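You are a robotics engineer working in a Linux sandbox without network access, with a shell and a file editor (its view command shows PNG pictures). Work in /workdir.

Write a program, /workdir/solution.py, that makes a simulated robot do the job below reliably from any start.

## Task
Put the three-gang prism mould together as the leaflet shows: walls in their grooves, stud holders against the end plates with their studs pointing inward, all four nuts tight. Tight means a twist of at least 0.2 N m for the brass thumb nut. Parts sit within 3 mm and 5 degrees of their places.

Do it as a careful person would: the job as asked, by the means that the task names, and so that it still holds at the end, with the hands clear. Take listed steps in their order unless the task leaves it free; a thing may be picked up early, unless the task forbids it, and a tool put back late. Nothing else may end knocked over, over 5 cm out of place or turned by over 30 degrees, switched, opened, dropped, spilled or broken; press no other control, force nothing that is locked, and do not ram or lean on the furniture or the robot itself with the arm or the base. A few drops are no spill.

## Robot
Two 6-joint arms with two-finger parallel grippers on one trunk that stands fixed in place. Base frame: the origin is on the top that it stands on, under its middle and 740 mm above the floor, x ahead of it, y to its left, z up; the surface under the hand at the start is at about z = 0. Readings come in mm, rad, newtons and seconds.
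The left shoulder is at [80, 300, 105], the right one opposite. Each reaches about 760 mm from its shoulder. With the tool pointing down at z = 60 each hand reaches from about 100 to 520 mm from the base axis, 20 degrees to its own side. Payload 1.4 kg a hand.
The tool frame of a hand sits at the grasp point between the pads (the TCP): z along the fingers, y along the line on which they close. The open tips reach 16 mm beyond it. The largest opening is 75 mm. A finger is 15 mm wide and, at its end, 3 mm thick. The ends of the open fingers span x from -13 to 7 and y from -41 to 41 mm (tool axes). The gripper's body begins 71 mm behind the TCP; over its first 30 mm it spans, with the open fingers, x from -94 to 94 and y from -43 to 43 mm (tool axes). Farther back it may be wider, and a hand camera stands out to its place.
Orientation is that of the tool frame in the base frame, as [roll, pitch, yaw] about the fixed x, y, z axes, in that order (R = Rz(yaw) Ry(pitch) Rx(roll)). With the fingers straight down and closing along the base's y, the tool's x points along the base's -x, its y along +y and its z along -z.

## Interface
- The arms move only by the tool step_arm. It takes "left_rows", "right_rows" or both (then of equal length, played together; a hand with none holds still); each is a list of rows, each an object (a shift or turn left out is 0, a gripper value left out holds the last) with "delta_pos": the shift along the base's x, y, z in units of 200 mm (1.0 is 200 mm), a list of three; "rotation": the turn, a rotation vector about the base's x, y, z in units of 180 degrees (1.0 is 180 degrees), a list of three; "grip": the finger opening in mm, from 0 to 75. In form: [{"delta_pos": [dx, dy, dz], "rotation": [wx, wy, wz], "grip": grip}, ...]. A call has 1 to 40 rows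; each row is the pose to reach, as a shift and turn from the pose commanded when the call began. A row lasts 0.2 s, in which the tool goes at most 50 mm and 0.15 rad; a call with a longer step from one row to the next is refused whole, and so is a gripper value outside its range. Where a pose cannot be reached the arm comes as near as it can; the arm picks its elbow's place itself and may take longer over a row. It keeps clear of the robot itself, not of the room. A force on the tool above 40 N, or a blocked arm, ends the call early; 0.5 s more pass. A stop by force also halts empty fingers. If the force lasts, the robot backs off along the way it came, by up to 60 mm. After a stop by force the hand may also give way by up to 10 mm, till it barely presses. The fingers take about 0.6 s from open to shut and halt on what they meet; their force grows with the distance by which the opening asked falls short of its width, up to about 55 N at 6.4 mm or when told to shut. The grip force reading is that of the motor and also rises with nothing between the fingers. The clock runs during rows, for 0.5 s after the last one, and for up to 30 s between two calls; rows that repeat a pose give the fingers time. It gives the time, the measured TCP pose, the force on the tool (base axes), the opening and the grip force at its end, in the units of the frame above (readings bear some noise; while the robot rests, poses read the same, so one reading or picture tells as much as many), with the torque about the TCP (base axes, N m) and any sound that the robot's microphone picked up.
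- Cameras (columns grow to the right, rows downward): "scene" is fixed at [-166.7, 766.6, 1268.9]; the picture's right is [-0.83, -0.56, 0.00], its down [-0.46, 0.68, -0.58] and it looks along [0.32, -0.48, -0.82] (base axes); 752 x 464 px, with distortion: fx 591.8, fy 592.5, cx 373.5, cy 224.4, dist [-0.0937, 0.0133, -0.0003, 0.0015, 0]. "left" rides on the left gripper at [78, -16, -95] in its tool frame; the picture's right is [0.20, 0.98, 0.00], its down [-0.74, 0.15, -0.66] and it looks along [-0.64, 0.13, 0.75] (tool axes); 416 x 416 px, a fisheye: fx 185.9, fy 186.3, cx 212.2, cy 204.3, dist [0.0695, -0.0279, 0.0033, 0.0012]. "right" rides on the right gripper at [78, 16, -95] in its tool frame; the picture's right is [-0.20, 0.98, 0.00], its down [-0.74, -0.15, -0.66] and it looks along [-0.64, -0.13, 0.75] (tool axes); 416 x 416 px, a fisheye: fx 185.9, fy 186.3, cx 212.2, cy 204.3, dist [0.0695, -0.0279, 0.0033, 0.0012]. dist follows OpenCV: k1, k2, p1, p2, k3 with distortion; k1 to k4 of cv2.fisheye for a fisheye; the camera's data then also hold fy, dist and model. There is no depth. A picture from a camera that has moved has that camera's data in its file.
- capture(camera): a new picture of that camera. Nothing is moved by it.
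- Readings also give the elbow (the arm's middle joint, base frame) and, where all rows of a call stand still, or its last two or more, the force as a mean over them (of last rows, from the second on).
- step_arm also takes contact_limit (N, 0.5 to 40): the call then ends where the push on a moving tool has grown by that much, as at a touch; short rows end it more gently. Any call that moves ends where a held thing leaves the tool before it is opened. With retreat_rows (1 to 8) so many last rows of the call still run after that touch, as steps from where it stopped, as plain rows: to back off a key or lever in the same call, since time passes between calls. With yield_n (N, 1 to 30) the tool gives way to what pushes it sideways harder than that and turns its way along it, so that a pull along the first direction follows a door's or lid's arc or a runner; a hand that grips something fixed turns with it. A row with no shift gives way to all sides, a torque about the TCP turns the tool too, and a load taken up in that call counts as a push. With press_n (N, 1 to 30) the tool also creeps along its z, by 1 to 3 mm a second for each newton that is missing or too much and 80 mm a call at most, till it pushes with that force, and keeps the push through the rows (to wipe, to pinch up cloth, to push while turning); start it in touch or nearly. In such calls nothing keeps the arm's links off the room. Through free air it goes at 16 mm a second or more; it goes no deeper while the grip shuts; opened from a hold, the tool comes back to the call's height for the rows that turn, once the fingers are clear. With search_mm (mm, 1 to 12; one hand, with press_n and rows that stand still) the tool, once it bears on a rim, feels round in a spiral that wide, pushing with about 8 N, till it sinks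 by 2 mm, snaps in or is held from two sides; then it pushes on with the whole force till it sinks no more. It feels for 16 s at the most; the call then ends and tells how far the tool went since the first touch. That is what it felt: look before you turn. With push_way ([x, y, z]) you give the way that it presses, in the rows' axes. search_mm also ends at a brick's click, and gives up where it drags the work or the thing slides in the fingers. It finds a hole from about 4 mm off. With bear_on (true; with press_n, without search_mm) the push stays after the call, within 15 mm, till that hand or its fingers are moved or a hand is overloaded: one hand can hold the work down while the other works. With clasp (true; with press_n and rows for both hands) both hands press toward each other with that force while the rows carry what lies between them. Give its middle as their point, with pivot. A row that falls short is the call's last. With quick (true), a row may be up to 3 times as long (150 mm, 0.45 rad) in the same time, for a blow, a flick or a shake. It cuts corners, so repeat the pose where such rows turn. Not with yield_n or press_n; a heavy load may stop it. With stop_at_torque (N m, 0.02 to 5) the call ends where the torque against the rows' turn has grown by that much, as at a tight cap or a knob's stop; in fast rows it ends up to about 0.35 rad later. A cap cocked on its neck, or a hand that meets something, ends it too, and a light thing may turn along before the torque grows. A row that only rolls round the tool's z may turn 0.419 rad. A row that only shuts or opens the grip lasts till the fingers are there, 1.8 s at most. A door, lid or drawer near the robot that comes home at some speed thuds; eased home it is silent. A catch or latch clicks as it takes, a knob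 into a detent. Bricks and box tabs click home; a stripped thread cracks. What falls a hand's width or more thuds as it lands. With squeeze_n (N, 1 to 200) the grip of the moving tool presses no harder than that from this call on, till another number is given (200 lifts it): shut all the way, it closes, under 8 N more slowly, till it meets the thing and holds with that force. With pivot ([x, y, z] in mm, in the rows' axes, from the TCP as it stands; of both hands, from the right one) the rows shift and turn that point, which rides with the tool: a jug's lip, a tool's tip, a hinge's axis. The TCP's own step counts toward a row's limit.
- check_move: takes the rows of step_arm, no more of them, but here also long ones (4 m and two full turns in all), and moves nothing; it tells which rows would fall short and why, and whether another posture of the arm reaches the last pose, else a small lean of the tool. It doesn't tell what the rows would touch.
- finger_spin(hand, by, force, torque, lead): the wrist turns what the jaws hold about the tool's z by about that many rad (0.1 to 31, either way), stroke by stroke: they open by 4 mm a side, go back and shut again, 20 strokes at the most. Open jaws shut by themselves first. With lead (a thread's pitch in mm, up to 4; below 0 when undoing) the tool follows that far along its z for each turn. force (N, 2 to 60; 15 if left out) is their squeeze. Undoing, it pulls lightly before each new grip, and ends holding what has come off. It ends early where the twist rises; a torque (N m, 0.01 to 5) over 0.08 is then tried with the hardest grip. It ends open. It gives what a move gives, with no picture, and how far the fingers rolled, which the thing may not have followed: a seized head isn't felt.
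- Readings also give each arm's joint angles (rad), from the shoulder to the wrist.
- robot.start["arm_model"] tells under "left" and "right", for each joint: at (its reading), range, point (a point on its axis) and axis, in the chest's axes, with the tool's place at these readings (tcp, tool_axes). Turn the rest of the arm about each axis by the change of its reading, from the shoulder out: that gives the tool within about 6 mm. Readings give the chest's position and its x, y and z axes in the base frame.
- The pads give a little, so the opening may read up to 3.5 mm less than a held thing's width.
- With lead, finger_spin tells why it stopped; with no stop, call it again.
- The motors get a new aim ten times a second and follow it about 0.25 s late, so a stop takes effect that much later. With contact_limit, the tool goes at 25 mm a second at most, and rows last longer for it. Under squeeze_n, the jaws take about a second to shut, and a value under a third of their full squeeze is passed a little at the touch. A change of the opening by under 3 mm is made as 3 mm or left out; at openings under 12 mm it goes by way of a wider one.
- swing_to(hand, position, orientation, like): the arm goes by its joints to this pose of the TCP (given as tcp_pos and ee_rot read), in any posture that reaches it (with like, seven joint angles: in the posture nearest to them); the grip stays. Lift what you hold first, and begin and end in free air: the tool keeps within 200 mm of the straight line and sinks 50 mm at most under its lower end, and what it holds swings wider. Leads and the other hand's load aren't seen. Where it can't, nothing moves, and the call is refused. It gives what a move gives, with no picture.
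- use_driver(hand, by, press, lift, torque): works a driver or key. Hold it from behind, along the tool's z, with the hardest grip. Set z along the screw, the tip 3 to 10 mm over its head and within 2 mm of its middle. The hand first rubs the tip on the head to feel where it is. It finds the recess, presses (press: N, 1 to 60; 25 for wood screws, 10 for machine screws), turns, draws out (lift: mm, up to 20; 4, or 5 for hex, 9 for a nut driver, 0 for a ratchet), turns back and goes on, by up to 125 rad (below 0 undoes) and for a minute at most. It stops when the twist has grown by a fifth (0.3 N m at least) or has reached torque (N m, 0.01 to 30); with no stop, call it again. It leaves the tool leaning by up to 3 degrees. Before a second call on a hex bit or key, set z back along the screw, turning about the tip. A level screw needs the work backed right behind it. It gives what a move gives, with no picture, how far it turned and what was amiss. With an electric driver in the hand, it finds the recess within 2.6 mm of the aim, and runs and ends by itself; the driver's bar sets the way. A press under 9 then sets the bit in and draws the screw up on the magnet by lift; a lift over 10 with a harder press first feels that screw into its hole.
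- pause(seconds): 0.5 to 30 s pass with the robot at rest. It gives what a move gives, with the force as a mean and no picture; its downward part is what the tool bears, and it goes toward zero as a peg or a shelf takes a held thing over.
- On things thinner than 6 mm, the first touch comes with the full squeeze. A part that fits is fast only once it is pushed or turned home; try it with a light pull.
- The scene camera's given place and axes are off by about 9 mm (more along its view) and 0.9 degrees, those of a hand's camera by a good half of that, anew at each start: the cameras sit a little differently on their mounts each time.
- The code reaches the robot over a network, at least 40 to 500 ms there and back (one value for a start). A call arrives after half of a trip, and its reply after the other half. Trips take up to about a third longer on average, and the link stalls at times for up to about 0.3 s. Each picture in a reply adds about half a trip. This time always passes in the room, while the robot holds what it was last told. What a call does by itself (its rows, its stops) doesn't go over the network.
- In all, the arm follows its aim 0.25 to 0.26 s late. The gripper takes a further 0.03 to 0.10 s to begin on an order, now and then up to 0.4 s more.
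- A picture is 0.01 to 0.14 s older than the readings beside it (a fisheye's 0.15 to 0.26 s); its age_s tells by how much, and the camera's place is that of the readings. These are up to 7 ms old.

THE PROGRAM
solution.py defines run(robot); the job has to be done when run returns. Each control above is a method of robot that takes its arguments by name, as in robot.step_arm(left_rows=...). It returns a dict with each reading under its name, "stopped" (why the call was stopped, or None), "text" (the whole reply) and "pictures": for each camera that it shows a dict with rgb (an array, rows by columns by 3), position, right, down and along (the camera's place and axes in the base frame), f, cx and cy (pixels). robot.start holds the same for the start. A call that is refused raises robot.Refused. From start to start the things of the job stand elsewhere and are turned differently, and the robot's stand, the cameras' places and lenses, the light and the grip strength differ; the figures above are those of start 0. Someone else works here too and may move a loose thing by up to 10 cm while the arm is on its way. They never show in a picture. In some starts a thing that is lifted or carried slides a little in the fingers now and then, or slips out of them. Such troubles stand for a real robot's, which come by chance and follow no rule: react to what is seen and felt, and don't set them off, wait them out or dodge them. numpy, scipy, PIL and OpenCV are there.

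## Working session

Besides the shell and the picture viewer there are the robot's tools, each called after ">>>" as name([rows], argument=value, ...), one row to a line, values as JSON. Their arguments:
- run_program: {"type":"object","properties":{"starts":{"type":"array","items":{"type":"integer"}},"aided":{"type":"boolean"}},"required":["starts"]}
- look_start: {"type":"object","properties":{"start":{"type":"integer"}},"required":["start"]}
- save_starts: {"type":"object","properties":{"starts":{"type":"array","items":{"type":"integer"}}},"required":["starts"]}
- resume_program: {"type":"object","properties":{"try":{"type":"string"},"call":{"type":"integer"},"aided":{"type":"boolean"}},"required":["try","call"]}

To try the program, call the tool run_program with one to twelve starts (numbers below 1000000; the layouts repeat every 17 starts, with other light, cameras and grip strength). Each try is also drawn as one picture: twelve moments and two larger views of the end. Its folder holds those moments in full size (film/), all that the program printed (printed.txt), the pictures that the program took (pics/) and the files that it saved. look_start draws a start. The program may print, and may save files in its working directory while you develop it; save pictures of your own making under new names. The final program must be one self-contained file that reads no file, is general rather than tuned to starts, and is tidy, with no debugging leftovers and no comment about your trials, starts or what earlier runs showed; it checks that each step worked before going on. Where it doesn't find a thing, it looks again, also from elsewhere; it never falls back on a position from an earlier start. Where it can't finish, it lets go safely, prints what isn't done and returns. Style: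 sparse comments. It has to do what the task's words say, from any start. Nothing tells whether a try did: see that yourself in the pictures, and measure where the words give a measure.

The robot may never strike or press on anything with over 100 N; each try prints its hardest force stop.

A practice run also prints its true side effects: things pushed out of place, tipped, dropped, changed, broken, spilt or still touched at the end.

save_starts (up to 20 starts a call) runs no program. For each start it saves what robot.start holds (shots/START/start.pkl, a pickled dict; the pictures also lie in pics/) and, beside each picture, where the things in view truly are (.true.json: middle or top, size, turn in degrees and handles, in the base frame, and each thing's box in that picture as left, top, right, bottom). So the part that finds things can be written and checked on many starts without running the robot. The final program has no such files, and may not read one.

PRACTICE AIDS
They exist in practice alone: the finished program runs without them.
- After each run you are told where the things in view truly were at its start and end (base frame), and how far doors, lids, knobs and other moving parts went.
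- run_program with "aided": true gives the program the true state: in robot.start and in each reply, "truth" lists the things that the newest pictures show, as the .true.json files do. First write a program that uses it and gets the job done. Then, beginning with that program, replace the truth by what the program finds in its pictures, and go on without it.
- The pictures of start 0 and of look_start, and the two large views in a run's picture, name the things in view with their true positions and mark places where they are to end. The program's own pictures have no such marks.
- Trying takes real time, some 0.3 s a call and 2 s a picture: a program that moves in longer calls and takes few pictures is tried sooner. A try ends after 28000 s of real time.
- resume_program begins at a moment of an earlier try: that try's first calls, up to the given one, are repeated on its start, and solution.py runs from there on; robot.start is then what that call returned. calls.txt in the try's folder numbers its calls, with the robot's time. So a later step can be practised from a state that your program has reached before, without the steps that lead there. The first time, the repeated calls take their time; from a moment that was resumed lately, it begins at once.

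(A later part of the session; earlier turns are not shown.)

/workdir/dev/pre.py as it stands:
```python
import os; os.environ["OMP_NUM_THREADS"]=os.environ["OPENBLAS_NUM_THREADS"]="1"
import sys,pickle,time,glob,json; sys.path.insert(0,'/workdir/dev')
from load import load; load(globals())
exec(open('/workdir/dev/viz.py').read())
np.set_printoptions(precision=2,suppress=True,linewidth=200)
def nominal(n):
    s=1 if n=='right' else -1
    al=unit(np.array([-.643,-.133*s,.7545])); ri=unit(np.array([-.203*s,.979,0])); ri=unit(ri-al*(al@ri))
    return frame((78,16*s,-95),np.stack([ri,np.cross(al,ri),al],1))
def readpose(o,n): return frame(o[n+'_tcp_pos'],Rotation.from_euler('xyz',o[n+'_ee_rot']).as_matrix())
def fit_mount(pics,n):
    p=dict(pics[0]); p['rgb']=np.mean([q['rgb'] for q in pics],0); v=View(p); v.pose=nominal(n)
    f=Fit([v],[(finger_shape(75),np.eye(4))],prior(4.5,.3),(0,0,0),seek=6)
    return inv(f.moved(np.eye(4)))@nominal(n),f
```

>>> run_program(starts=[182,156,188,132,133,134,135,136,138,140,141,142])

```text
start 182: the program ran to its end; ended at 2153 s after 1205 calls; force stops 0; side effects: none; picture: runs/063_start182/film.png
truly, at the start (base frame, mm): studded base plate middle [399.0, -29.0, 34.0], turned -90.0 degrees; grooved end plate middle [263.0, 463.0, 20.0], turned 73.0 degrees; grooved end plate middle [248.0, 401.0, 20.0], turned 91.0 degrees; mould wall middle [221.0, 121.0, 20.0], turned -102.0 degrees; mould wall middle [297.0, 205.0, 20.0], turned -74.0 degrees; mould wall middle [376.0, 207.0, 20.0], turned -81.0 degrees; mould wall middle [491.0, 263.0, 20.0], turned 97.0 degrees; brass stud holder middle [306.0, -194.0, 24.0], turned -5.0 degrees; brass stud holder middle [304.0, -307.0, 28.0], turned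 -96.0 degrees; brass stud holder middle [297.0, -366.0, 28.0], turned -96.0 degrees; brass stud holder middle [423.0, -205.0, 20.0], turned 149.0 degrees; brass stud holder middle [377.0, -300.0, 28.0], turned 84.0 degrees; brass stud holder middle [415.0, -363.0, 24.0], turned 87.0 degrees; blue clamp bar middle [258.0, -534.0, 5.0], turned -125.0 degrees; blue clamp bar middle [224.0, -288.0, 5.0], turned -176.0 degrees; brass thumb nut middle [77.0, 23.0, 8.0], turned 45.0 degrees
truly, at the end (base frame, mm): studded base plate middle [399.0, -29.0, 34.0], turned -90.0 degrees; grooved end plate middle [400.0, 66.0, 30.0], turned 90.0 degrees; grooved end plate middle [399.0, -124.0, 30.0], turned -90.0 degrees; mould wall middle [474.0, -30.0, 30.0], turned -90.0 degrees; mould wall middle [424.0, -29.0, 30.0], turned -91.0 degrees; mould wall middle [374.0, -29.0, 30.0], turned -90.0 degrees; mould wall middle [324.0, -29.0, 30.0], turned 90.0 degrees; brass stud holder middle [399.0, -105.0, 30.0], turned 89.0 degrees; brass stud holder middle [400.0, 47.0, 30.0], turned -91.0 degrees; brass stud holder middle [350.0, 47.0, 30.0], turned -90.0 degrees; brass stud holder middle [448.0, -106.0, 30.0], turned 90.0 degrees; brass stud holder middle [450.0, 46.0, 30.0], turned -91.0 degrees; brass stud holder middle [349.0, -105.0, 30.0], turned 90.0 degrees; blue clamp bar middle [400.0, 66.0, 55.0], turned 89.0 degrees; blue clamp bar middle [399.0, -125.0, 55.0], turned -90.0 degrees; brass thumb nut middle [448.0, -124.0, 68.0], turned -31.0 degrees
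The mould is put together and its four nuts are tight.

start 156: the program ran to its end; ended at 2540 s after 1233 calls; force stops 0; side effects: none; picture: runs/063_start156/film.png
truly, at the start (base frame, mm): studded base plate middle [385.0, -78.0, 34.0], turned -84.0 degrees; grooved end plate middle [397.0, 420.0, 20.0], turned 52.0 degrees; grooved end plate middle [231.0, 317.0, 20.0], turned 84.0 degrees; mould wall middle [217.0, 189.0, 20.0], turned -82.0 degrees; mould wall middle [288.0, 167.0, 20.0], turned -108.0 degrees; mould wall middle [361.0, 164.0, 20.0], turned -85.0 degrees; mould wall middle [531.0, 253.0, 20.0], turned -120.0 degrees; brass stud holder middle [304.0, -280.0, 28.0], turned -88.0 degrees; brass stud holder middle [306.0, -340.0, 28.0], turned -88.0 degrees; brass stud holder middle [307.0, -400.0, 28.0], turned -88.0 degrees; brass stud holder middle [376.0, -263.0, 28.0], turned 92.0 degrees; brass stud holder middle [377.0, -323.0, 28.0], turned 92.0 degrees; brass stud holder middle [435.0, -348.0, 12.0], turned 160.0 degrees; blue clamp bar middle [443.0, -501.0, 5.0], turned -92.0 degrees; blue clamp bar middle [182.0, -573.0, 5.0], turned 7.0 degrees; brass thumb nut middle [137.0, -57.0, 8.0], turned -148.0 degrees
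truly, at the end (base frame, mm): studded base plate middle [386.0, -78.0, 34.0], turned -84.0 degrees; grooved end plate middle [376.0, 16.0, 30.0], turned 96.0 degrees; grooved end plate middle [396.0, -173.0, 30.0], turned -84.0 degrees; mould wall middle [460.0, -70.0, 30.0], turned -84.0 degrees; mould wall middle [411.0, -76.0, 30.0], turned -84.0 degrees; mould wall middle [361.0, -82.0, 30.0], turned -84.0 degrees; mould wall middle [311.0, -87.0, 30.0], turned 96.0 degrees; brass stud holder middle [378.0, -3.0, 30.0], turned -84.0 degrees; brass stud holder middle [328.0, -8.0, 30.0], turned -84.0 degrees; brass stud holder middle [444.0, -149.0, 30.0], turned 96.0 degrees; brass stud holder middle [394.0, -154.0, 30.0], turned 96.0 degrees; brass stud holder middle [344.0, -160.0, 30.0], turned 96.0 degrees; blue clamp bar middle [397.0, -173.0, 55.0], turned -84.0 degrees; blue clamp bar middle [376.0, 16.0, 55.0], turned 97.0 degrees; brass thumb nut middle [325.0, 11.0, 68.0], turned -72.0 degrees; brass thumb nut middle [425.0, 22.0, 68.0], turned 135.0 degrees
The mould is put together and its four nuts are tight.

start 188: the program ran to its end; ended at 2611 s after 1372 calls; force stops 0; side effects: none; picture: runs/063_start188/film.png
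truly, at the start (base frame, mm): studded base plate middle [401.0, 137.0, 34.0], turned -139.0 degrees; grooved end plate middle [713.0, 519.0, 20.0], turned 61.0 degrees; grooved end plate middle [693.0, 444.0, 20.0], turned 49.0 degrees; mould wall middle [492.0, 458.0, 20.0], turned -155.0 degrees; mould wall middle [546.0, 399.0, 20.0], turned -136.0 degrees; mould wall middle [567.0, 313.0, 20.0], turned -132.0 degrees; mould wall middle [715.0, 258.0, 20.0], turned 168.0 degrees; brass stud holder middle [137.0, 232.0, 20.0], turned 159.0 degrees; brass stud holder middle [149.0, 12.0, 28.0], turned -139.0 degrees; brass stud holder middle [104.0, -28.0, 28.0], turned -139.0 degrees; brass stud holder middle [253.0, 6.0, 28.0], turned 41.0 degrees; brass stud holder middle [207.0, -33.0, 28.0], turned 41.0 degrees; blue clamp bar middle [189.0, -180.0, 5.0], turned 141.0 degrees; blue clamp bar middle [-41.0, -87.0, 5.0], turned 45.0 degrees; brass thumb nut middle [345.0, 411.0, 8.0], turned 59.0 degrees; brass thumb nut middle [234.0, 308.0, 8.0], turned -81.0 degrees
truly, at the end (base frame, mm): studded base plate middle [401.0, 137.0, 34.0], turned -139.0 degrees; grooved end plate middle [474.0, 199.0, 30.0], turned 41.0 degrees; grooved end plate middle [329.0, 76.0, 30.0], turned -139.0 degrees; mould wall middle [450.0, 80.0, 30.0], turned -140.0 degrees; mould wall middle [417.0, 119.0, 30.0], turned -140.0 degrees; mould wall middle [385.0, 156.0, 30.0], turned -140.0 degrees; mould wall middle [352.0, 194.0, 30.0], turned -140.0 degrees; brass stud holder middle [310.0, 126.0, 30.0], turned 41.0 degrees; brass stud holder middle [492.0, 148.0, 30.0], turned -139.0 degrees; brass stud holder middle [342.0, 88.0, 30.0], turned 41.0 degrees; brass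 stud holder middle [459.0, 186.0, 30.0], turned -139.0 degrees; brass stud holder middle [427.0, 224.0, 30.0], turned -139.0 degrees; brass stud holder middle [376.0, 50.0, 30.0], turned 41.0 degrees; blue clamp bar middle [473.0, 198.0, 55.0], turned -138.0 degrees; blue clamp bar middle [328.0, 76.0, 55.0], turned 41.0 degrees; brass thumb nut middle [505.0, 161.0, 68.0], turned 25.0 degrees
The mould is put together and its four nuts are tight.

start 132: the program did not end by itself; ended at 1586 s after 732 calls; force stops 0; side effects: none; picture: runs/063_start132/film.png
truly, at the start (base frame, mm): studded base plate middle [349.0, -23.0, 34.0], turned -88.0 degrees; grooved end plate middle [318.0, 466.0, 20.0], turned -67.0 degrees; grooved end plate middle [388.0, 395.0, 20.0], turned 95.0 degrees; mould wall middle [243.0, 212.0, 20.0], turned -95.0 degrees; mould wall middle [387.0, 245.0, 20.0], turned -88.0 degrees; mould wall middle [326.0, 250.0, 20.0], turned -102.0 degrees; mould wall middle [506.0, 307.0, 20.0], turned 21.0 degrees; brass stud holder middle [276.0, -214.0, 28.0], turned -118.0 degrees; brass stud holder middle [248.0, -268.0, 28.0], turned -118.0 degrees; brass stud holder middle [220.0, -321.0, 28.0], turned -118.0 degrees; brass stud holder middle [347.0, -235.0, 28.0], turned 62.0 degrees; brass stud holder middle [319.0, -288.0, 28.0], turned 62.0 degrees; brass stud holder middle [291.0, -341.0, 28.0], turned 62.0 degrees; blue clamp bar middle [300.0, -429.0, 5.0], turned 88.0 degrees; blue clamp bar middle [284.0, -551.0, 5.0], turned 127.0 degrees; brass thumb nut middle [88.0, 117.0, 8.0], turned 102.0 degrees
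truly, at the end (base frame, mm): studded base plate middle [349.0, -23.0, 34.0], turned -88.0 degrees; grooved end plate middle [352.0, -118.0, 30.0], turned -89.0 degrees; grooved end plate middle [346.0, 71.0, 30.0], turned 92.0 degrees; mould wall middle [374.0, -23.0, 30.0], turned -88.0 degrees; mould wall middle [274.0, -25.0, 30.0], turned -88.0 degrees; mould wall middle [324.0, -24.0, 30.0], turned 92.0 degrees; mould wall middle [425.0, -22.0, 30.0], turned -88.0 degrees; brass stud holder middle [348.0, 53.0, 30.0], turned -88.0 degrees; brass stud holder middle [297.0, 51.0, 30.0], turned -88.0 degrees; brass stud holder middle [301.0, -101.0, 30.0], turned 91.0 degrees; brass stud holder middle [351.0, -100.0, 30.0], turned 91.0 degrees; brass stud holder middle [402.0, -98.0, 30.0], turned 92.0 degrees; brass stud holder middle [398.0, 54.0, 30.0], turned -88.0 degrees; blue clamp bar middle [347.0, 72.0, 55.0], turned 92.0 degrees; blue clamp bar middle [351.0, -118.0, 55.0], turned -89.0 degrees; brass thumb nut middle [88.0, 117.0, 8.0], turned 102.0 degrees

start 133: the program ran to its end; ended at 2228 s after 1221 calls; force stops 0; side effects: none; picture: runs/063_start133/film.png
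truly, at the start (base frame, mm): studded base plate middle [341.0, -90.0, 34.0], turned -90.0 degrees; grooved end plate middle [272.0, 408.0, 20.0], turned 121.0 degrees; grooved end plate middle [281.0, 316.0, 20.0], turned 96.0 degrees; mould wall middle [115.0, 62.0, 20.0], turned -115.0 degrees; mould wall middle [265.0, 193.0, 20.0], turned -81.0 degrees; mould wall middle [323.0, 154.0, 20.0], turned -98.0 degrees; mould wall middle [508.0, 280.0, 20.0], turned -139.0 degrees; brass stud holder middle [252.0, -286.0, 28.0], turned -91.0 degrees; brass stud holder middle [252.0, -346.0, 28.0], turned -91.0 degrees; brass stud holder middle [167.0, -400.0, 20.0], turned 130.0 degrees; brass stud holder middle [324.0, -272.0, 28.0], turned 89.0 degrees; brass stud holder middle [435.0, -285.0, 20.0], turned -64.0 degrees; brass stud holder middle [444.0, -437.0, 20.0], turned -179.0 degrees; blue clamp bar middle [438.0, -524.0, 5.0], turned -86.0 degrees; blue clamp bar middle [346.0, -625.0, 5.0], turned -124.0 degrees; brass thumb nut middle [192.0, 53.0, 8.0], turned -91.0 degrees
truly, at the end (base frame, mm): studded base plate middle [341.0, -90.0, 34.0], turned -90.0 degrees; grooved end plate middle [341.0, 5.0, 30.0], turned 90.0 degrees; grooved end plate middle [342.0, -184.0, 30.0], turned -90.0 degrees; mould wall middle [316.0, -90.0, 30.0], turned 90.0 degrees; mould wall middle [266.0, -90.0, 30.0], turned -90.0 degrees; mould wall middle [417.0, -89.0, 30.0], turned 90.0 degrees; mould wall middle [367.0, -90.0, 30.0], turned -90.0 degrees; brass stud holder middle [292.0, -166.0, 30.0], turned 90.0 degrees; brass stud holder middle [342.0, -166.0, 30.0], turned 90.0 degrees; brass stud holder middle [392.0, -165.0, 30.0], turned 90.0 degrees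; blue clamp bar middle [341.0, 5.0, 55.0], turned -89.0 degrees; blue clamp bar middle [342.0, -185.0, 55.0], turned -89.0 degrees; brass thumb nut middle [391.0, -184.0, 68.0], turned 23.0 degrees; brass thumb nut middle [290.0, 5.0, 68.0], turned 30.0 degrees; brass thumb nut middle [291.0, -185.0, 68.0], turned 20.0 degrees; brass thumb nut middle [390.0, 6.0, 68.0], turned -146.0 degrees
The mould is put together and its four nuts are tight.

start 134: the program ran to its end; ended at 2191 s after 1177 calls; force stops 0; side effects: none; picture: runs/063_start134/film.png
truly, at the start (base frame, mm): studded base plate middle [356.0, -41.0, 34.0], turned -96.0 degrees; grooved end plate middle [350.0, 480.0, 20.0], turned 41.0 degrees; grooved end plate middle [231.0, 362.0, 20.0], turned 90.0 degrees; mould wall middle [268.0, 217.0, 20.0], turned -90.0 degrees; mould wall middle [309.0, 229.0, 20.0], turned -92.0 degrees; mould wall middle [374.0, 214.0, 20.0], turned -93.0 degrees; mould wall middle [548.0, 254.0, 20.0], turned -170.0 degrees; brass stud holder middle [289.0, -234.0, 28.0], turned -86.0 degrees; brass stud holder middle [293.0, -294.0, 28.0], turned -86.0 degrees; brass stud holder middle [297.0, -354.0, 28.0], turned -86.0 degrees; brass stud holder middle [360.0, -215.0, 28.0], turned 94.0 degrees; brass stud holder middle [364.0, -275.0, 28.0], turned 94.0 degrees; brass stud holder middle [368.0, -334.0, 28.0], turned 94.0 degrees; blue clamp bar middle [231.0, -478.0, 5.0], turned -78.0 degrees; blue clamp bar middle [525.0, -510.0, 5.0], turned 152.0 degrees; brass thumb nut middle [100.0, 42.0, 8.0], turned -123.0 degrees
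truly, at the end (base frame, mm): studded base plate middle [356.0, -41.0, 34.0], turned -96.0 degrees; grooved end plate middle [366.0, 53.0, 30.0], turned 84.0 degrees; grooved end plate middle [348.0, -135.0, 30.0], turned -96.0 degrees; mould wall middle [382.0, -44.0, 30.0], turned -96.0 degrees; mould wall middle [432.0, -49.0, 30.0], turned -96.0 degrees; mould wall middle [332.0, -39.0, 30.0], turned -96.0 degrees; mould wall middle [282.0, -34.0, 30.0], turned 84.0 degrees; brass stud holder middle [414.0, 29.0, 30.0], turned -96.0 degrees; brass stud holder middle [364.0, 34.0, 30.0], turned -96.0 degrees; brass stud holder middle [315.0, 39.0, 30.0], turned -96.0 degrees; brass stud holder middle [349.0, -117.0, 30.0], turned 84.0 degrees; brass stud holder middle [400.0, -122.0, 30.0], turned 84.0 degrees; brass stud holder middle [299.0, -112.0, 30.0], turned 84.0 degrees; blue clamp bar middle [366.0, 53.0, 55.0], turned 85.0 degrees; blue clamp bar middle [346.0, -135.0, 55.0], turned -96.0 degrees; brass thumb nut middle [397.0, -141.0, 68.0], turned 161.0 degrees
The mould is put together and its four nuts are tight.

start 135: the program ran to its end; ended at 2127 s after 1191 calls; force stops 0; side effects: none; picture: runs/063_start135/film.png
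truly, at the start (base frame, mm): studded base plate middle [379.0, -35.0, 34.0], turned -85.0 degrees; grooved end plate middle [150.0, 479.0, 20.0], turned -137.0 degrees; grooved end plate middle [343.0, 395.0, 20.0], turned 109.0 degrees; mould wall middle [206.0, 256.0, 20.0], turned -85.0 degrees; mould wall middle [302.0, 229.0, 20.0], turned -77.0 degrees; mould wall middle [358.0, 240.0, 20.0], turned -89.0 degrees; mould wall middle [492.0, 314.0, 20.0], turned -16.0 degrees; brass stud holder middle [268.0, -239.0, 28.0], turned -86.0 degrees; brass stud holder middle [272.0, -299.0, 28.0], turned -86.0 degrees; brass stud holder middle [277.0, -358.0, 28.0], turned -86.0 degrees; brass stud holder middle [339.0, -219.0, 28.0], turned 94.0 degrees; brass stud holder middle [343.0, -279.0, 28.0], turned 94.0 degrees; brass stud holder middle [347.0, -338.0, 28.0], turned 94.0 degrees; blue clamp bar middle [516.0, -392.0, 5.0], turned 122.0 degrees; blue clamp bar middle [82.0, -424.0, 5.0], turned 100.0 degrees; brass thumb nut middle [64.0, 105.0, 8.0], turned 67.0 degrees
truly, at the end (base frame, mm): studded base plate middle [379.0, -34.0, 34.0], turned -85.0 degrees; grooved end plate middle [387.0, -129.0, 30.0], turned -85.0 degrees; grooved end plate middle [371.0, 60.0, 30.0], turned 95.0 degrees; mould wall middle [304.0, -42.0, 30.0], turned -85.0 degrees; mould wall middle [454.0, -28.0, 30.0], turned -85.0 degrees; mould wall middle [354.0, -37.0, 30.0], turned -85.0 degrees; mould wall middle [404.0, -33.0, 30.0], turned -85.0 degrees; brass stud holder middle [336.0, -115.0, 30.0], turned 95.0 degrees; brass stud holder middle [323.0, 37.0, 30.0], turned -85.0 degrees; brass stud holder middle [373.0, 41.0, 30.0], turned -85.0 degrees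; brass stud holder middle [436.0, -106.0, 30.0], turned 95.0 degrees; brass stud holder middle [423.0, 46.0, 30.0], turned -85.0 degrees; brass stud holder middle [386.0, -111.0, 30.0], turned 95.0 degrees; blue clamp bar middle [372.0, 60.0, 55.0], turned 95.0 degrees; blue clamp bar middle [388.0, -130.0, 55.0], turned 95.0 degrees; brass thumb nut middle [437.0, -125.0, 68.0], turned 4.0 degrees
The mould is put together and its four nuts are tight.

start 136: the program ran to its end; ended at 2511 s after 1136 calls; force stops 0; side effects: none; picture: runs/063_start136/film.png
truly, at the start (base frame, mm): studded base plate middle [385.0, -34.0, 34.0], turned -96.0 degrees; grooved end plate middle [460.0, 462.0, 20.0], turned 65.0 degrees; grooved end plate middle [245.0, 380.0, 20.0], turned -90.0 degrees; mould wall middle [199.0, 246.0, 20.0], turned -115.0 degrees; mould wall middle [278.0, 263.0, 20.0], turned -80.0 degrees; mould wall middle [338.0, 222.0, 20.0], turned -91.0 degrees; mould wall middle [442.0, 245.0, 20.0], turned 120.0 degrees; brass stud holder middle [244.0, -222.0, 28.0], turned -93.0 degrees; brass stud holder middle [241.0, -282.0, 28.0], turned -93.0 degrees; brass stud holder middle [238.0, -342.0, 28.0], turned -93.0 degrees; brass stud holder middle [316.0, -211.0, 28.0], turned 87.0 degrees; brass stud holder middle [313.0, -271.0, 28.0], turned 87.0 degrees; brass stud holder middle [310.0, -331.0, 28.0], turned 87.0 degrees; blue clamp bar middle [388.0, -407.0, 5.0], turned -91.0 degrees; blue clamp bar middle [295.0, -561.0, 5.0], turned 117.0 degrees; brass thumb nut middle [138.0, 49.0, 8.0], turned 83.0 degrees
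truly, at the end (base frame, mm): studded base plate middle [385.0, -34.0, 34.0], turned -96.0 degrees; grooved end plate middle [396.0, 60.0, 30.0], turned 84.0 degrees; grooved end plate middle [376.0, -128.0, 30.0], turned -96.0 degrees; mould wall middle [311.0, -26.0, 30.0], turned 84.0 degrees; mould wall middle [361.0, -31.0, 30.0], turned -96.0 degrees; mould wall middle [461.0, -42.0, 30.0], turned 84.0 degrees; mould wall middle [411.0, -37.0, 30.0], turned 84.0 degrees; brass stud holder middle [393.0, 42.0, 30.0], turned -96.0 degrees; brass stud holder middle [344.0, 47.0, 30.0], turned -95.0 degrees; brass stud holder middle [328.0, -104.0, 30.0], turned 84.0 degrees; brass stud holder middle [378.0, -110.0, 30.0], turned 84.0 degrees; brass stud holder middle [429.0, -115.0, 30.0], turned 84.0 degrees; brass stud holder middle [444.0, 36.0, 30.0], turned -96.0 degrees; blue clamp bar middle [396.0, 61.0, 55.0], turned -95.0 degrees; blue clamp bar middle [376.0, -129.0, 55.0], turned 85.0 degrees; brass thumb nut middle [345.0, 66.0, 68.0], turned 170.0 degrees
The mould is put together and its four nuts are tight.

start 138: the program ran to its end; ended at 1921 s after 1035 calls; force stops 0; side effects: none; picture: runs/063_start138/film.png
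truly, at the start (base frame, mm): studded base plate middle [366.0, -28.0, 34.0], turned -95.0 degrees; grooved end plate middle [260.0, 481.0, 20.0], turned 111.0 degrees; grooved end plate middle [332.0, 383.0, 20.0], turned 76.0 degrees; mould wall middle [242.0, 239.0, 20.0], turned -71.0 degrees; mould wall middle [312.0, 236.0, 20.0], turned -91.0 degrees; mould wall middle [379.0, 222.0, 20.0], turned -88.0 degrees; mould wall middle [512.0, 271.0, 20.0], turned 41.0 degrees; brass stud holder middle [270.0, -226.0, 28.0], turned -100.0 degrees; brass stud holder middle [259.0, -285.0, 28.0], turned -100.0 degrees; brass stud holder middle [248.0, -344.0, 28.0], turned -100.0 degrees; brass stud holder middle [343.0, -225.0, 28.0], turned 80.0 degrees; brass stud holder middle [333.0, -284.0, 28.0], turned 80.0 degrees; brass stud holder middle [322.0, -343.0, 28.0], turned 80.0 degrees; blue clamp bar middle [312.0, -446.0, 5.0], turned 76.0 degrees; blue clamp bar middle [416.0, -279.0, 5.0], turned 6.0 degrees; brass thumb nut middle [117.0, 81.0, 8.0], turned -120.0 degrees
truly, at the end (base frame, mm): studded base plate middle [366.0, -28.0, 34.0], turned -95.0 degrees; grooved end plate middle [375.0, 67.0, 30.0], turned 85.0 degrees; grooved end plate middle [358.0, -122.0, 30.0], turned -95.0 degrees; mould wall middle [392.0, -30.0, 30.0], turned -95.0 degrees; mould wall middle [342.0, -25.0, 30.0], turned -95.0 degrees; mould wall middle [292.0, -21.0, 30.0], turned -95.0 degrees; mould wall middle [442.0, -34.0, 30.0], turned -95.0 degrees; brass stud holder middle [373.0, 48.0, 30.0], turned -95.0 degrees; brass stud holder middle [324.0, 53.0, 30.0], turned -95.0 degrees; brass stud holder middle [310.0, -99.0, 30.0], turned 85.0 degrees;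 brass stud holder middle [360.0, -103.0, 30.0], turned 85.0 degrees; brass stud holder middle [410.0, -108.0, 30.0], turned 85.0 degrees; brass stud holder middle [423.0, 43.0, 30.0], turned -95.0 degrees; blue clamp bar middle [375.0, 67.0, 55.0], turned 86.0 degrees; blue clamp bar middle [358.0, -123.0, 55.0], turned -95.0 degrees; brass thumb nut middle [324.0, 71.0, 68.0], turned -37.0 degrees
The mould is put together and its four nuts are tight.

start 140: the program ran to its end; ended at 2268 s after 1023 calls; force stops 0; side effects: none; picture: runs/063_start140/film.png
truly, at the start (base frame, mm): studded base plate middle [323.0, -59.0, 34.0], turned -88.0 degrees; grooved end plate middle [267.0, 428.0, 20.0], turned -44.0 degrees; grooved end plate middle [248.0, 313.0, 20.0], turned 88.0 degrees; mould wall middle [190.0, 152.0, 20.0], turned -85.0 degrees; mould wall middle [274.0, 177.0, 20.0], turned -86.0 degrees; mould wall middle [318.0, 183.0, 20.0], turned -88.0 degrees; mould wall middle [403.0, 184.0, 20.0], turned -80.0 degrees; brass stud holder middle [315.0, -251.0, 28.0], turned -114.0 degrees; brass stud holder middle [291.0, -306.0, 28.0], turned -114.0 degrees; brass stud holder middle [267.0, -360.0, 28.0], turned -114.0 degrees; brass stud holder middle [387.0, -266.0, 28.0], turned 66.0 degrees; brass stud holder middle [363.0, -321.0, 28.0], turned 66.0 degrees; brass stud holder middle [338.0, -376.0, 28.0], turned 66.0 degrees; blue clamp bar middle [234.0, -616.0, 5.0], turned 103.0 degrees; blue clamp bar middle [155.0, -490.0, 5.0], turned -108.0 degrees; brass thumb nut middle [96.0, 75.0, 8.0], turned -20.0 degrees
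truly, at the end (base frame, mm): studded base plate middle [323.0, -59.0, 34.0], turned -88.0 degrees; grooved end plate middle [326.0, -154.0, 30.0], turned -88.0 degrees; grooved end plate middle [320.0, 35.0, 30.0], turned 92.0 degrees; mould wall middle [399.0, -57.0, 30.0], turned -88.0 degrees; mould wall middle [348.0, -59.0, 30.0], turned -88.0 degrees; mould wall middle [298.0, -60.0, 30.0], turned -88.0 degrees; mould wall middle [248.0, -62.0, 30.0], turned -88.0 degrees; brass stud holder middle [271.0, 15.0, 30.0], turned -88.0 degrees; brass stud holder middle [321.0, 16.0, 30.0], turned -88.0 degrees; brass stud holder middle [371.0, 18.0, 30.0], turned -88.0 degrees; brass stud holder middle [276.0, -137.0, 30.0], turned 92.0 degrees; brass stud holder middle [326.0, -136.0, 30.0], turned 92.0 degrees; brass stud holder middle [376.0, -134.0, 30.0], turned 92.0 degrees; blue clamp bar middle [326.0, -155.0, 55.0], turned 92.0 degrees; blue clamp bar middle [321.0, 35.0, 55.0], turned -88.0 degrees; brass thumb nut middle [270.0, 34.0, 68.0], turned 52.0 degrees
The mould is put together and its four nuts are tight.

start 141: the program ran to its end; ended at 1819 s after 1012 calls; force stops 0; side effects: none; picture: runs/063_start141/film.png
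truly, at the start (base frame, mm): studded base plate middle [366.0, -35.0, 34.0], turned -89.0 degrees; grooved end plate middle [298.0, 498.0, 20.0], turned 120.0 degrees; grooved end plate middle [415.0, 410.0, 20.0], turned 88.0 degrees; mould wall middle [187.0, 226.0, 20.0], turned -102.0 degrees; mould wall middle [297.0, 248.0, 20.0], turned -101.0 degrees; mould wall middle [370.0, 248.0, 20.0], turned -95.0 degrees; mould wall middle [466.0, 208.0, 20.0], turned -103.0 degrees; brass stud holder middle [311.0, -225.0, 28.0], turned -94.0 degrees; brass stud holder middle [307.0, -285.0, 28.0], turned -94.0 degrees; brass stud holder middle [303.0, -344.0, 28.0], turned -94.0 degrees; brass stud holder middle [384.0, -215.0, 28.0], turned 86.0 degrees; brass stud holder middle [380.0, -275.0, 28.0], turned 86.0 degrees; brass stud holder middle [410.0, -345.0, 20.0], turned 162.0 degrees; blue clamp bar middle [253.0, -431.0, 5.0], turned 96.0 degrees; blue clamp bar middle [275.0, -538.0, 5.0], turned -125.0 degrees; brass thumb nut middle [266.0, 122.0, 8.0], turned 89.0 degrees
truly, at the end (base frame, mm): studded base plate middle [366.0, -35.0, 34.0], turned -89.0 degrees; grooved end plate middle [364.0, 60.0, 30.0], turned 91.0 degrees; grooved end plate middle [367.0, -130.0, 30.0], turned -89.0 degrees; mould wall middle [291.0, -37.0, 30.0], turned -89.0 degrees; mould wall middle [391.0, -35.0, 30.0], turned -89.0 degrees; mould wall middle [441.0, -35.0, 30.0], turned -89.0 degrees; mould wall middle [341.0, -36.0, 30.0], turned 91.0 degrees; brass stud holder middle [365.0, 41.0, 30.0], turned -89.0 degrees; brass stud holder middle [315.0, 40.0, 30.0], turned -89.0 degrees; brass stud holder middle [367.0, -112.0, 30.0], turned 91.0 degrees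; brass stud holder middle [417.0, -111.0, 30.0], turned 91.0 degrees; brass stud holder middle [317.0, -113.0, 30.0], turned 91.0 degrees; blue clamp bar middle [368.0, -130.0, 55.0], turned 90.0 degrees; blue clamp bar middle [365.0, 60.0, 55.0], turned -88.0 degrees; brass thumb nut middle [314.0, 59.0, 68.0], turned 45.0 degrees; brass thumb nut middle [414.0, 61.0, 68.0], turned 33.0 degrees
The mould is put together and its four nuts are tight.

start 142: the program ran to its end; ended at 2153 s after 1167 calls; force stops 0; side effects: none; picture: runs/063_start142/film.png
truly, at the start (base frame, mm): studded base plate middle [386.0, -104.0, 34.0], turned -93.0 degrees; grooved end plate middle [445.0, 369.0, 20.0], turned -120.0 degrees; grooved end plate middle [240.0, 296.0, 20.0], turned 73.0 degrees; mould wall middle [224.0, 118.0, 20.0], turned 107.0 degrees; mould wall middle [314.0, 138.0, 20.0], turned -85.0 degrees; mould wall middle [354.0, 158.0, 20.0], turned -94.0 degrees; mould wall middle [527.0, 148.0, 20.0], turned 29.0 degrees; brass stud holder middle [325.0, -323.0, 28.0], turned -104.0 degrees; brass stud holder middle [310.0, -382.0, 28.0], turned -104.0 degrees; brass stud holder middle [295.0, -440.0, 28.0], turned -104.0 degrees; brass stud holder middle [398.0, -327.0, 28.0], turned 76.0 degrees; brass stud holder middle [383.0, -385.0, 28.0], turned 76.0 degrees; brass stud holder middle [368.0, -443.0, 28.0], turned 76.0 degrees; blue clamp bar middle [320.0, -557.0, 5.0], turned 105.0 degrees; blue clamp bar middle [337.0, -644.0, 5.0], turned 93.0 degrees; brass thumb nut middle [198.0, 0.0, 8.0], turned 5.0 degrees
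truly, at the end (base frame, mm): studded base plate middle [386.0, -104.0, 34.0], turned -93.0 degrees; grooved end plate middle [391.0, -9.0, 30.0], turned 87.0 degrees; grooved end plate middle [382.0, -199.0, 30.0], turned -93.0 degrees; mould wall middle [461.0, -108.0, 30.0], turned 87.0 degrees; mould wall middle [411.0, -106.0, 30.0], turned 87.0 degrees; mould wall middle [361.0, -103.0, 30.0], turned 87.0 degrees; mould wall middle [311.0, -100.0, 30.0], turned -93.0 degrees; brass stud holder middle [390.0, -28.0, 30.0], turned -93.0 degrees; brass stud holder middle [333.0, -177.0, 30.0], turned 87.0 degrees; brass stud holder middle [441.0, -31.0, 30.0], turned -93.0 degrees; brass stud holder middle [340.0, -25.0, 30.0], turned -93.0 degrees; brass stud holder middle [383.0, -180.0, 30.0], turned 87.0 degrees; brass stud holder middle [433.0, -183.0, 30.0], turned 87.0 degrees; blue clamp bar middle [391.0, -9.0, 55.0], turned 87.0 degrees; blue clamp bar middle [381.0, -199.0, 55.0], turned 87.0 degrees; brass thumb nut middle [441.0, -11.0, 68.0], turned -41.0 degrees
The mould is put together and its four nuts are tight.
```

```bash
cd /workdir; ls -la runs/063_start132 | head -20; cat runs/063_start132/printed.txt | tail -30; tail -15 runs/063_start132/calls.txt | cut -c1-400; ls -lt runs/063_start132/pics | head -5; for s in 182 156 188 132 133 134 135 136 138 140 141 142; do stat -c '%y %n' runs/063_start$s/printed.txt runs/063_start$s/film.png; done
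```

```text
total 1556
drwxr-xr-x   4 agent agent    4096 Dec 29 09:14 .
drwxr-xr-x 198 agent agent    4096 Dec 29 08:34 ..
-rw-r--r--   1 agent agent   15271 Jan  1  1970 calls.txt
drwxr-xr-x   2 agent agent    4096 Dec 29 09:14 film
-rw-r--r--   1 agent agent 1400481 Jan  1  1970 film.png
drwxr-xr-x   2 agent agent   20480 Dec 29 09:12 pics
-rw-r--r--   1 agent agent       0 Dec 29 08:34 printed.txt
-rw-r--r--   1 agent agent  142508 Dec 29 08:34 solution.py
718 1566.2 s step_arm
719 1567.5 s step_arm
720 1567.9 s capture
721 1569.6 s step_arm
722 1571.0 s step_arm
723 1573.2 s step_arm
724 1574.5 s step_arm
725 1575.8 s step_arm
726 1577.2 s step_arm
727 1578.6 s step_arm
728 1579.9 s step_arm
729 1581.2 s step_arm
730 1582.5 s step_arm
731 1583.9 s step_arm
732 1586.0 s step_arm
total 54160
-rw-r--r-- 1 agent agent    269 Jan  1  1970 000_left.json
-rw-r--r-- 1 agent agent 268930 Jan  1  1970 000_left.png
-rw-r--r-- 1 agent agent    273 Jan  1  1970 000_right.json
-rw-r--r-- 1 agent agent 239138 Jan  1  1970 000_right.png
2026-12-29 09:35:47.148877593 +0000 runs/063_start182/printed.txt
1970-01-01 00:00:00.000000000 +0000 runs/063_start182/film.png
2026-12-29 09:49:56.212908626 +0000 runs/063_start156/printed.txt
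1970-01-01 00:00:00.000000000 +0000 runs/063_start156/film.png
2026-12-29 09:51:14.556911489 +0000 runs/063_start188/printed.txt
1970-01-01 00:00:00.000000000 +0000 runs/063_start188/film.png
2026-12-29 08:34:00.528742119 +0000 runs/063_start132/printed.txt
1970-01-01 00:00:00.000000000 +0000 runs/063_start132/film.png
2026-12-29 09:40:07.940887125 +0000 runs/063_start133/printed.txt
1970-01-01 00:00:00.000000000 +0000 runs/063_start133/film.png
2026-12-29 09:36:42.976879634 +0000 runs/063_start134/printed.txt
1970-01-01 00:00:00.000000000 +0000 runs/063_start134/film.png
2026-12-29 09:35:54.860877875 +0000 runs/063_start135/printed.txt
1970-01-01 00:00:00.000000000 +0000 runs/063_start135/film.png
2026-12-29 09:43:34.848894687 +0000 runs/063_start136/printed.txt
1970-01-01 00:00:00.000000000 +0000 runs/063_start136/film.png
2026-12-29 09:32:34.900870567 +0000 runs/063_start138/printed.txt
1970-01-01 00:00:00.000000000 +0000 runs/063_start138/film.png
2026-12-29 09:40:30.064887934 +0000 runs/063_start140/printed.txt
1970-01-01 00:00:00.000000000 +0000 runs/063_start140/film.png
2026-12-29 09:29:54.632864709 +0000 runs/063_start141/printed.txt
1970-01-01 00:00:00.000000000 +0000 runs/063_start141/film.png
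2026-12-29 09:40:18.220887501 +0000 runs/063_start142/printed.txt
1970-01-01 00:00:00.000000000 +0000 runs/063_start142/film.png
```

View /workdir/runs/063_start132/film.png

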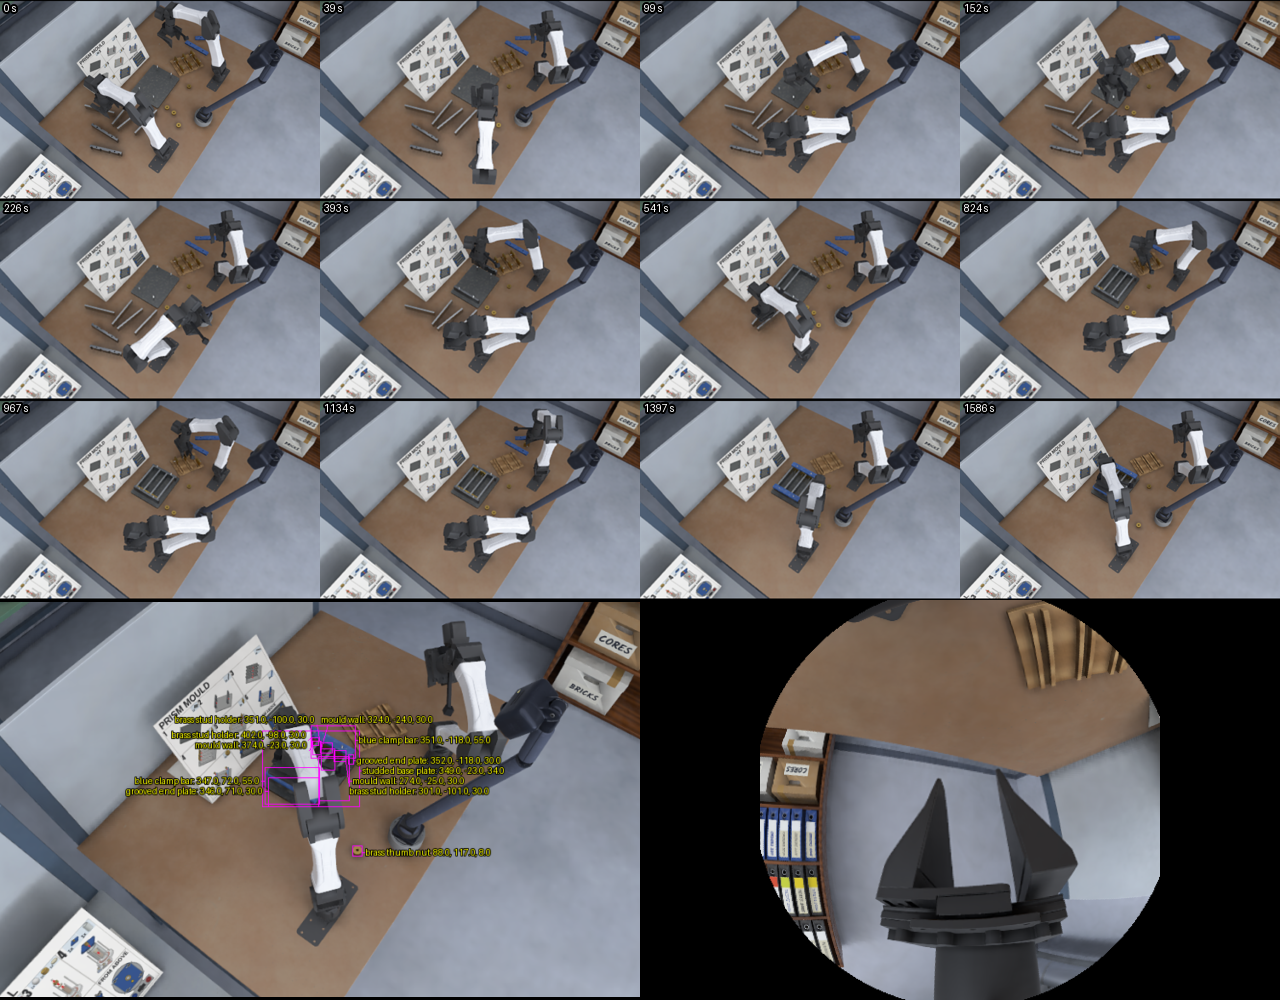

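```bash
cd /workdir; cat dev/phys.py; free -m; nproc; cat /sys/fs/cgroup/memory.max /sys/fs/cgroup/memory.peak /sys/fs/cgroup/memory.events 2>/dev/null; dmesg 2>/dev/null | tail -5; ls runs/063_start132/pics | tail -8; sed -n 680,720p runs/063_start132/calls.txt | tr '\n' ';'; df -h /workdir | tail -1
```

```text
exec(open('/workdir/dev/pre.py').read())
exec(open('/workdir/dev/hooks.py').read())
import traceback
def guarded(b, f):
    try: f()
    except Exception:
        log('CRASH', traceback.format_exc()); print(traceback.format_exc()[-400:]); checkpoint(b, True)
    log('END cpu', time.process_time(), 'real', time.time() - DEV['t0'])
               total        used        free      shared  buff/cache   available
Mem:            3984         444        3418          13         417        3540
Swap:              0           0           0
2
737_left.json
737_left.png
755_left.json
755_left.png
773_left.json
773_left.png
780_left.json
780_left.png
680 1453.8 s step_arm;681 1457.5 s step_arm;682 1461.1 s step_arm;683 1463.6 s step_arm;684 1467.4 s step_arm;685 1471.0 s step_arm;686 1473.5 s step_arm;687 1477.2 s step_arm;688 1481.2 s step_arm;689 1483.6 s step_arm;690 1487.3 s step_arm;691 1490.9 s step_arm;692 1493.4 s step_arm;693 1496.8 s step_arm;694 1500.5 s step_arm;695 1501.9 s step_arm;696 1502.3 s capture;697 1505.1 s step_arm;698 1508.4 s step_arm;699 1511.9 s step_arm;700 1514.5 s step_arm;701 1518.2 s step_arm;702 1522.6 s step_arm;703 1525.1 s step_arm;704 1528.8 s step_arm;705 1532.3 s step_arm;706 1534.9 s step_arm;707 1538.3 s step_arm;708 1541.8 s step_arm;709 1544.3 s step_arm;710 1548.1 s step_arm;711 1551.6 s step_arm;712 1552.9 s step_arm;713 1553.3 s capture;714 1556.2 s step_arm;715 1560.2 s step_arm;716 1561.4 s swing_to;717 1564.9 s step_arm;718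 1566.2 s step_arm;719 1567.5 s step_arm;720 1567.9 s capture;/dev/vda        252G   20G   62G  25% /
```

```bash
cd /workdir; wc -l src/*.py; grep -n "def \|^class " solution.py | sed -n 1,400p | awk '{printf "%s | ", $0}' | sed 's/  */ /g' | cut -c1-14000
```

```text
   169 src/a_geometry.py
   182 src/b_shapes.py
   297 src/c_view.py
   178 src/cc_hunt.py
   220 src/d_arm.py
   203 src/e_plan.py
   230 src/f_bench.py
   375 src/fa_survey.py
   449 src/g_handle.py
   423 src/h_job.py
  2726 total
20:def unit(v): | 24:def ramp(value, low, high): | 28:def rot(vec): | 32:def rotvec(R): | 36:def frame(pos=(0, 0, 0), turn=(0, 0, 0)): | 44:def flat_pose(x, y, z, yaw): | 48:def inv(T): | 52:def apply(T, points): | 59:def shifted(T, d): | 65:def turned(T, point, vec): | 70:def nudged(T, d): | 75:def gap(A, B): | 80:def blend(A, B, t): | 84:def yaw_of(T): | 88:def wrap(a, period=2 * np.pi): | 92:def turn_angle(a, b, axis): | 99:def axis_turns(axis, angles): | 105:class Chain: | 108: def __init__(self, model, chest): | 120: def links(self, q): | 134: def forward(self, q): | 137: def joints(self, q): | 144: def jacobian(self, q): | 148: def inverse(self, T): | 186:class Shape: | 189: def __init__(self, spacing=3.0): | 197: def add(self, tag, weight, *columns): | 203: def edge(self, a, b, face, other, tag): | 211: def ring(self, centre, radius, face, tag, outward=True): | 217: def prism(self, outline, low, high): | 229: def box(self, low, high): | 232: def block(self, x, y, low, high): | 236: def rod(self, a, b, radius, tag="rod"): | 239: def edges_from(self, eye): | 258:def rounded(x, y, radius): | 264:def make_shapes(): | 326:def blocked(points, eye, boxes): | 345:def finger_points(points, side, opening): | 350:def finger_shape(opening): | 361:def sample(image, uv): | 369:class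 View: | 372: def __init__(self, picture, pose): | 383: def project(self, P): | 392: def pixels(self, points): | 395: def rays(self, uv): | 405: def shows(self, uv, mask): | 410: def sees(self, points): | 424: def image(self): | 428: def ridges(self): | 441: def field(self, blur): | 445: def tints(self): | 456: def colour(self, material): | 460: def match(self, blur, uv, normal): | 466:def steps(change, colour): | 472:def clearness(strength): | 476:class Edges: | 480: def __init__(self, view, parts, others, pivot): | 516: def apart(self): | 526: def peaks(self, count=4): | 536:def search(edges, spread, rng): | 544: def score(tries, blur): | 565:class Fit: | 568: def __init__(self, views, parts, spread, pivot, others=(), seek=3): | 586: def settle(self): | 594: def moved(self, T): | 598: def refine(self, widths): | 622:def prior(shift, turn): | 628:def about(spread, pivot, other): | 633:def joined(*spreads): | 639:def mask_hand(view, mount, opening): | 661:def middle_of(kind): | 665:def corners_of(kind): | 669:def tinted(kind, T): | 679:def rivals(kind, T): | 688:def hidden(points, eye, things): | 694:def share(view, material, points, covers, unseen=1.0): | 700:def blot(view, mask, centres, radii): | 710:def nut_likeness(view, centre, turns): | 737:class Hunt: | 740: def __init__(self, view, kind, floor, rng): | 750: def poses(self, states): | 758: def score(self, states, blur): | 776: def seeds(self, count, fresh, rests, wobble): | 798: def best(self, states, scores, count, apart): | 809: def run(self, fresh, rests=1, wobble=(0, 0, 0), count=2500): | 847:class Trouble(Exception): | 851:class Blocked(Trouble): | 855:def camera_mount(name): | 863:class Arm: | 866: def __init__(self, robot, name): | 884: def note(self, reply): | 894: def call(self, control, **arguments): |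 900: def torques(self, q, own=True): | 911: def bend(self, q): | 914: def pose(self, q=None): | 919: def error_slope(self, q): | 923: def solve(self, T): | 932: def posture(self, T): | 939: def hover(self, T, spare): | 944: def stretched(self, q): | 949: def bones(self, q): | 954: def body(self): | 959: def elbow_room(self, q): | 965: def aim_for(self, q): | 969: def drag(self, q): | 973: def strides(self, path): | 978: def play(self, aims, grip=None, **options): | 1003: def glide(self, aims, speed=200.0, rest=0, **options): | 1015: def follow(self, tools, speed): | 1020: def anchor(self, aim): | 1031: def press(self, aims, force): | 1036: def grip(self, opening, squeeze=200): | 1039: def take(self, part, held): | 1044: def look(self): | 1053:def hand_balls(name, opening): | 1067:def part_balls(kind, radius): | 1075:def clearance(centres, radii, obstacles, floor=True): | 1095:def room_for(balls, poses, obstacles, floor=True): | 1099:def grasps(eye, tips, tilts, shifts=(0,), yaws=(0,)): | 1112:def laid(kind, turn): | 1128:def on_end(kind, pose): | 1132:def long_grasps(kind, rolls, gap, *layout): | 1141:def bay_grasps(tip): | 1152:def stud_grasps(): | 1159:def round_grasps(): | 1165:def upturned_grasps(*layout): | 1171:class Kind: | 1175: def __init__(self, name, mass, depth, turns, *holds): | 1214:def twins(kind, pose): | 1220:def off_table(kind, rest): | 1225:def seats(kind): | 1238:def hold_costs(arm, tools, obstacles, lift, opening, strain=5, tall=False): | 1256:class Part: | 1257: def __init__(self, kind, pose): | 1269:def slab(height): | 1273:class Bench: | 1274: def __init__(self, robot): | 1286: def obstacles(self, *skip): | 1289: def scenery(self, *skip): | 1292: def mould(self): | 1295: def look(self, arm): | 1307: def balls(self, arm): | 1314: def raised(self,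 arm, q, height): | 1321: def travel(self, arm, goal, speed=200.0): | 1328: def ways(self, arm, start, goal): | 1341: def route(self, arm, goal, speed=200.0): | 1362: def park(self, arm): | 1366: def viewpoints(self, arm, target, distances, count, margin=29): | 1383: def in_view(self, arm, tools, points): | 1388: def visit(self, arm, postures): | 1397: def overlook(self, arm, points, distances): | 1407: def find_mount(self, arm): | 1420: def sight_base(self, arm, spread): | 1427: def note_base(self, arm, q, view, tool, noise): | 1435: def adjust(self): | 1458: def calibrate(self, arm, wanted=8): | 1481:class Survey(Bench): | 1482: def put_leaflet(self, pose): | 1490: def fold_up(self): | 1503: def spot_base(self, view): | 1517: def glances(self): | 1526: def find_base(self): | 1544: def find_leaflet(self): | 1559: def get_bearings(self): | 1574: def find_edges(self, views): | 1595: def on_bench(self, points, margin=0): | 1599: def table(self): | 1605: def covered(self, view, eyes, points, mask): | 1613: def shown(self, view, points, *skip): | 1616: def best_views(self, kind, T, views, count=3): | 1621: def explore(self, points, views, least): | 1643: def floor(self, places): | 1652: def fresh(self, view, kind, loose): | 1664: def rested(self, kind, T, within=6): | 1677: def weigh(self, kind, T, views, others, lean=1.0): | 1703: def overlaps(self, kind, T): | 1708: def missing(self, *kinds): | 1711: def candidates(self, views, kinds, loose): | 1725: def find_rack(self, views): | 1732: def detect(self, views, loose=False, fresh=0): | 1748: def admit(self, kind, T): | 1759: def survey(self, views): | 1772: def search(self): | 1787: def examine(self, nut): | 1812: def lose(self, part): | 1818: def review(self, view, place, target=None): | 1842:def way_out(kind, pose, tool, clear=0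): | 1850:def gripped(kind, held): | 1858:class Handler(Survey): | 1859: def reach(self, arm, T, speed=80.0, tries=3, within=0.8): | 1876: def lift(self, arm, rise, speed=80.0): | 1879: def sunk(self, part): | 1885: def sight(self, arm, part, view, last, spread): | 1897: def take_hold(self, arm, part, grasp, width, spare=8): | 1933: def pick(self, arm, part, grasp, width): | 1941: def tow(self, arm, part, tool, spare, grasp, goal): | 1952: def sight_held(self, arm, view): | 1970: def sight_mould(self, arm, view, last=None, slack=1.0, without=None, proof=0.8): | 1976: def fitted(base, spread, seek): | 1998: def offset(self, arm, seat, base=None, slack=1.0): | 2009: def come_over(self, arm, seat, start): | 2022: def line_up(self, arm, seat, height): | 2041: def dip(self, arm, seat): | 2060: def wiggle(self, arm, radius=4.5, turns=3, grow=1.0): | 2068: def insert(self, arm, seat): | 2086: def let_go(self, arm, pose, seat=None, spare=10, clear=5): | 2098: def set_down(self, arm, pose): | 2115: def hold_table(self, part, pose, lift, spare, strain=5): | 2121: def holds(self, part, pose, lift, spare): | 2127: def strokes(self, nut, pose): | 2140: def seat_holds(self, part, seat): | 2148: def spots(self, part, rest): | 2160: def best_spot(self, part, rest, *legs): | 2162: def costs(poses, obstacles): | 2177: def relay(self, part, here, starts, rest, onward): | 2186: def righting(self, kind, rest, stage): | 2193: def plan(self, kind, seat): | 2220: def tow_goal(self, arm, part, start, grasp): | 2250: def plan_tow(self, kind): | 2277:class Stuck(Exception): | 2281:class Job(Handler): | 2282: def place(self, arm, goal, grasp): | 2295: def inspect(self, arm, part, base): | 2305: def audit(self): | 2333: def astray(self, view, holder): | 2345: def stand(self, arm, goal, base, d): | 2355: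 def backing(self, holder): | 2359: def pinch(self, arm, holder, aims, openings): | 2369: def draw_home(self, arm, holder, grasp, base): | 2378: def set_up(self, holder): | 2403: def arc(self, arm, nut, tool, axis, span): | 2412: def start_thread(self, arm, seat): | 2435: def nut_height(self, arm, nut, base): | 2446: def twist(self, arm, axis): | 2450: def snug(self, arm, axis): | 2460: def tighten(self, nut, down=False): | 2497: def occupant(self, kind, seat): | 2501: def filled(self, kind, seat): | 2505: def carry(self, part, arm, g, goal, final): | 2514: def advance(self, kind, seat, down=False): | 2543: def rise(self, arm): | 2566: def put_away(self, arm): | 2576: def clear_hands(self): | 2587: def persist(self, step, done, tries): | 2605: def prepare(self): | 2612: def fill(self, kind): | 2616: def check_holders(self): | 2625: def assemble(self): | 2636: def withdraw(self): | 2653: def work(self): | 2671:def run(robot): | 
```

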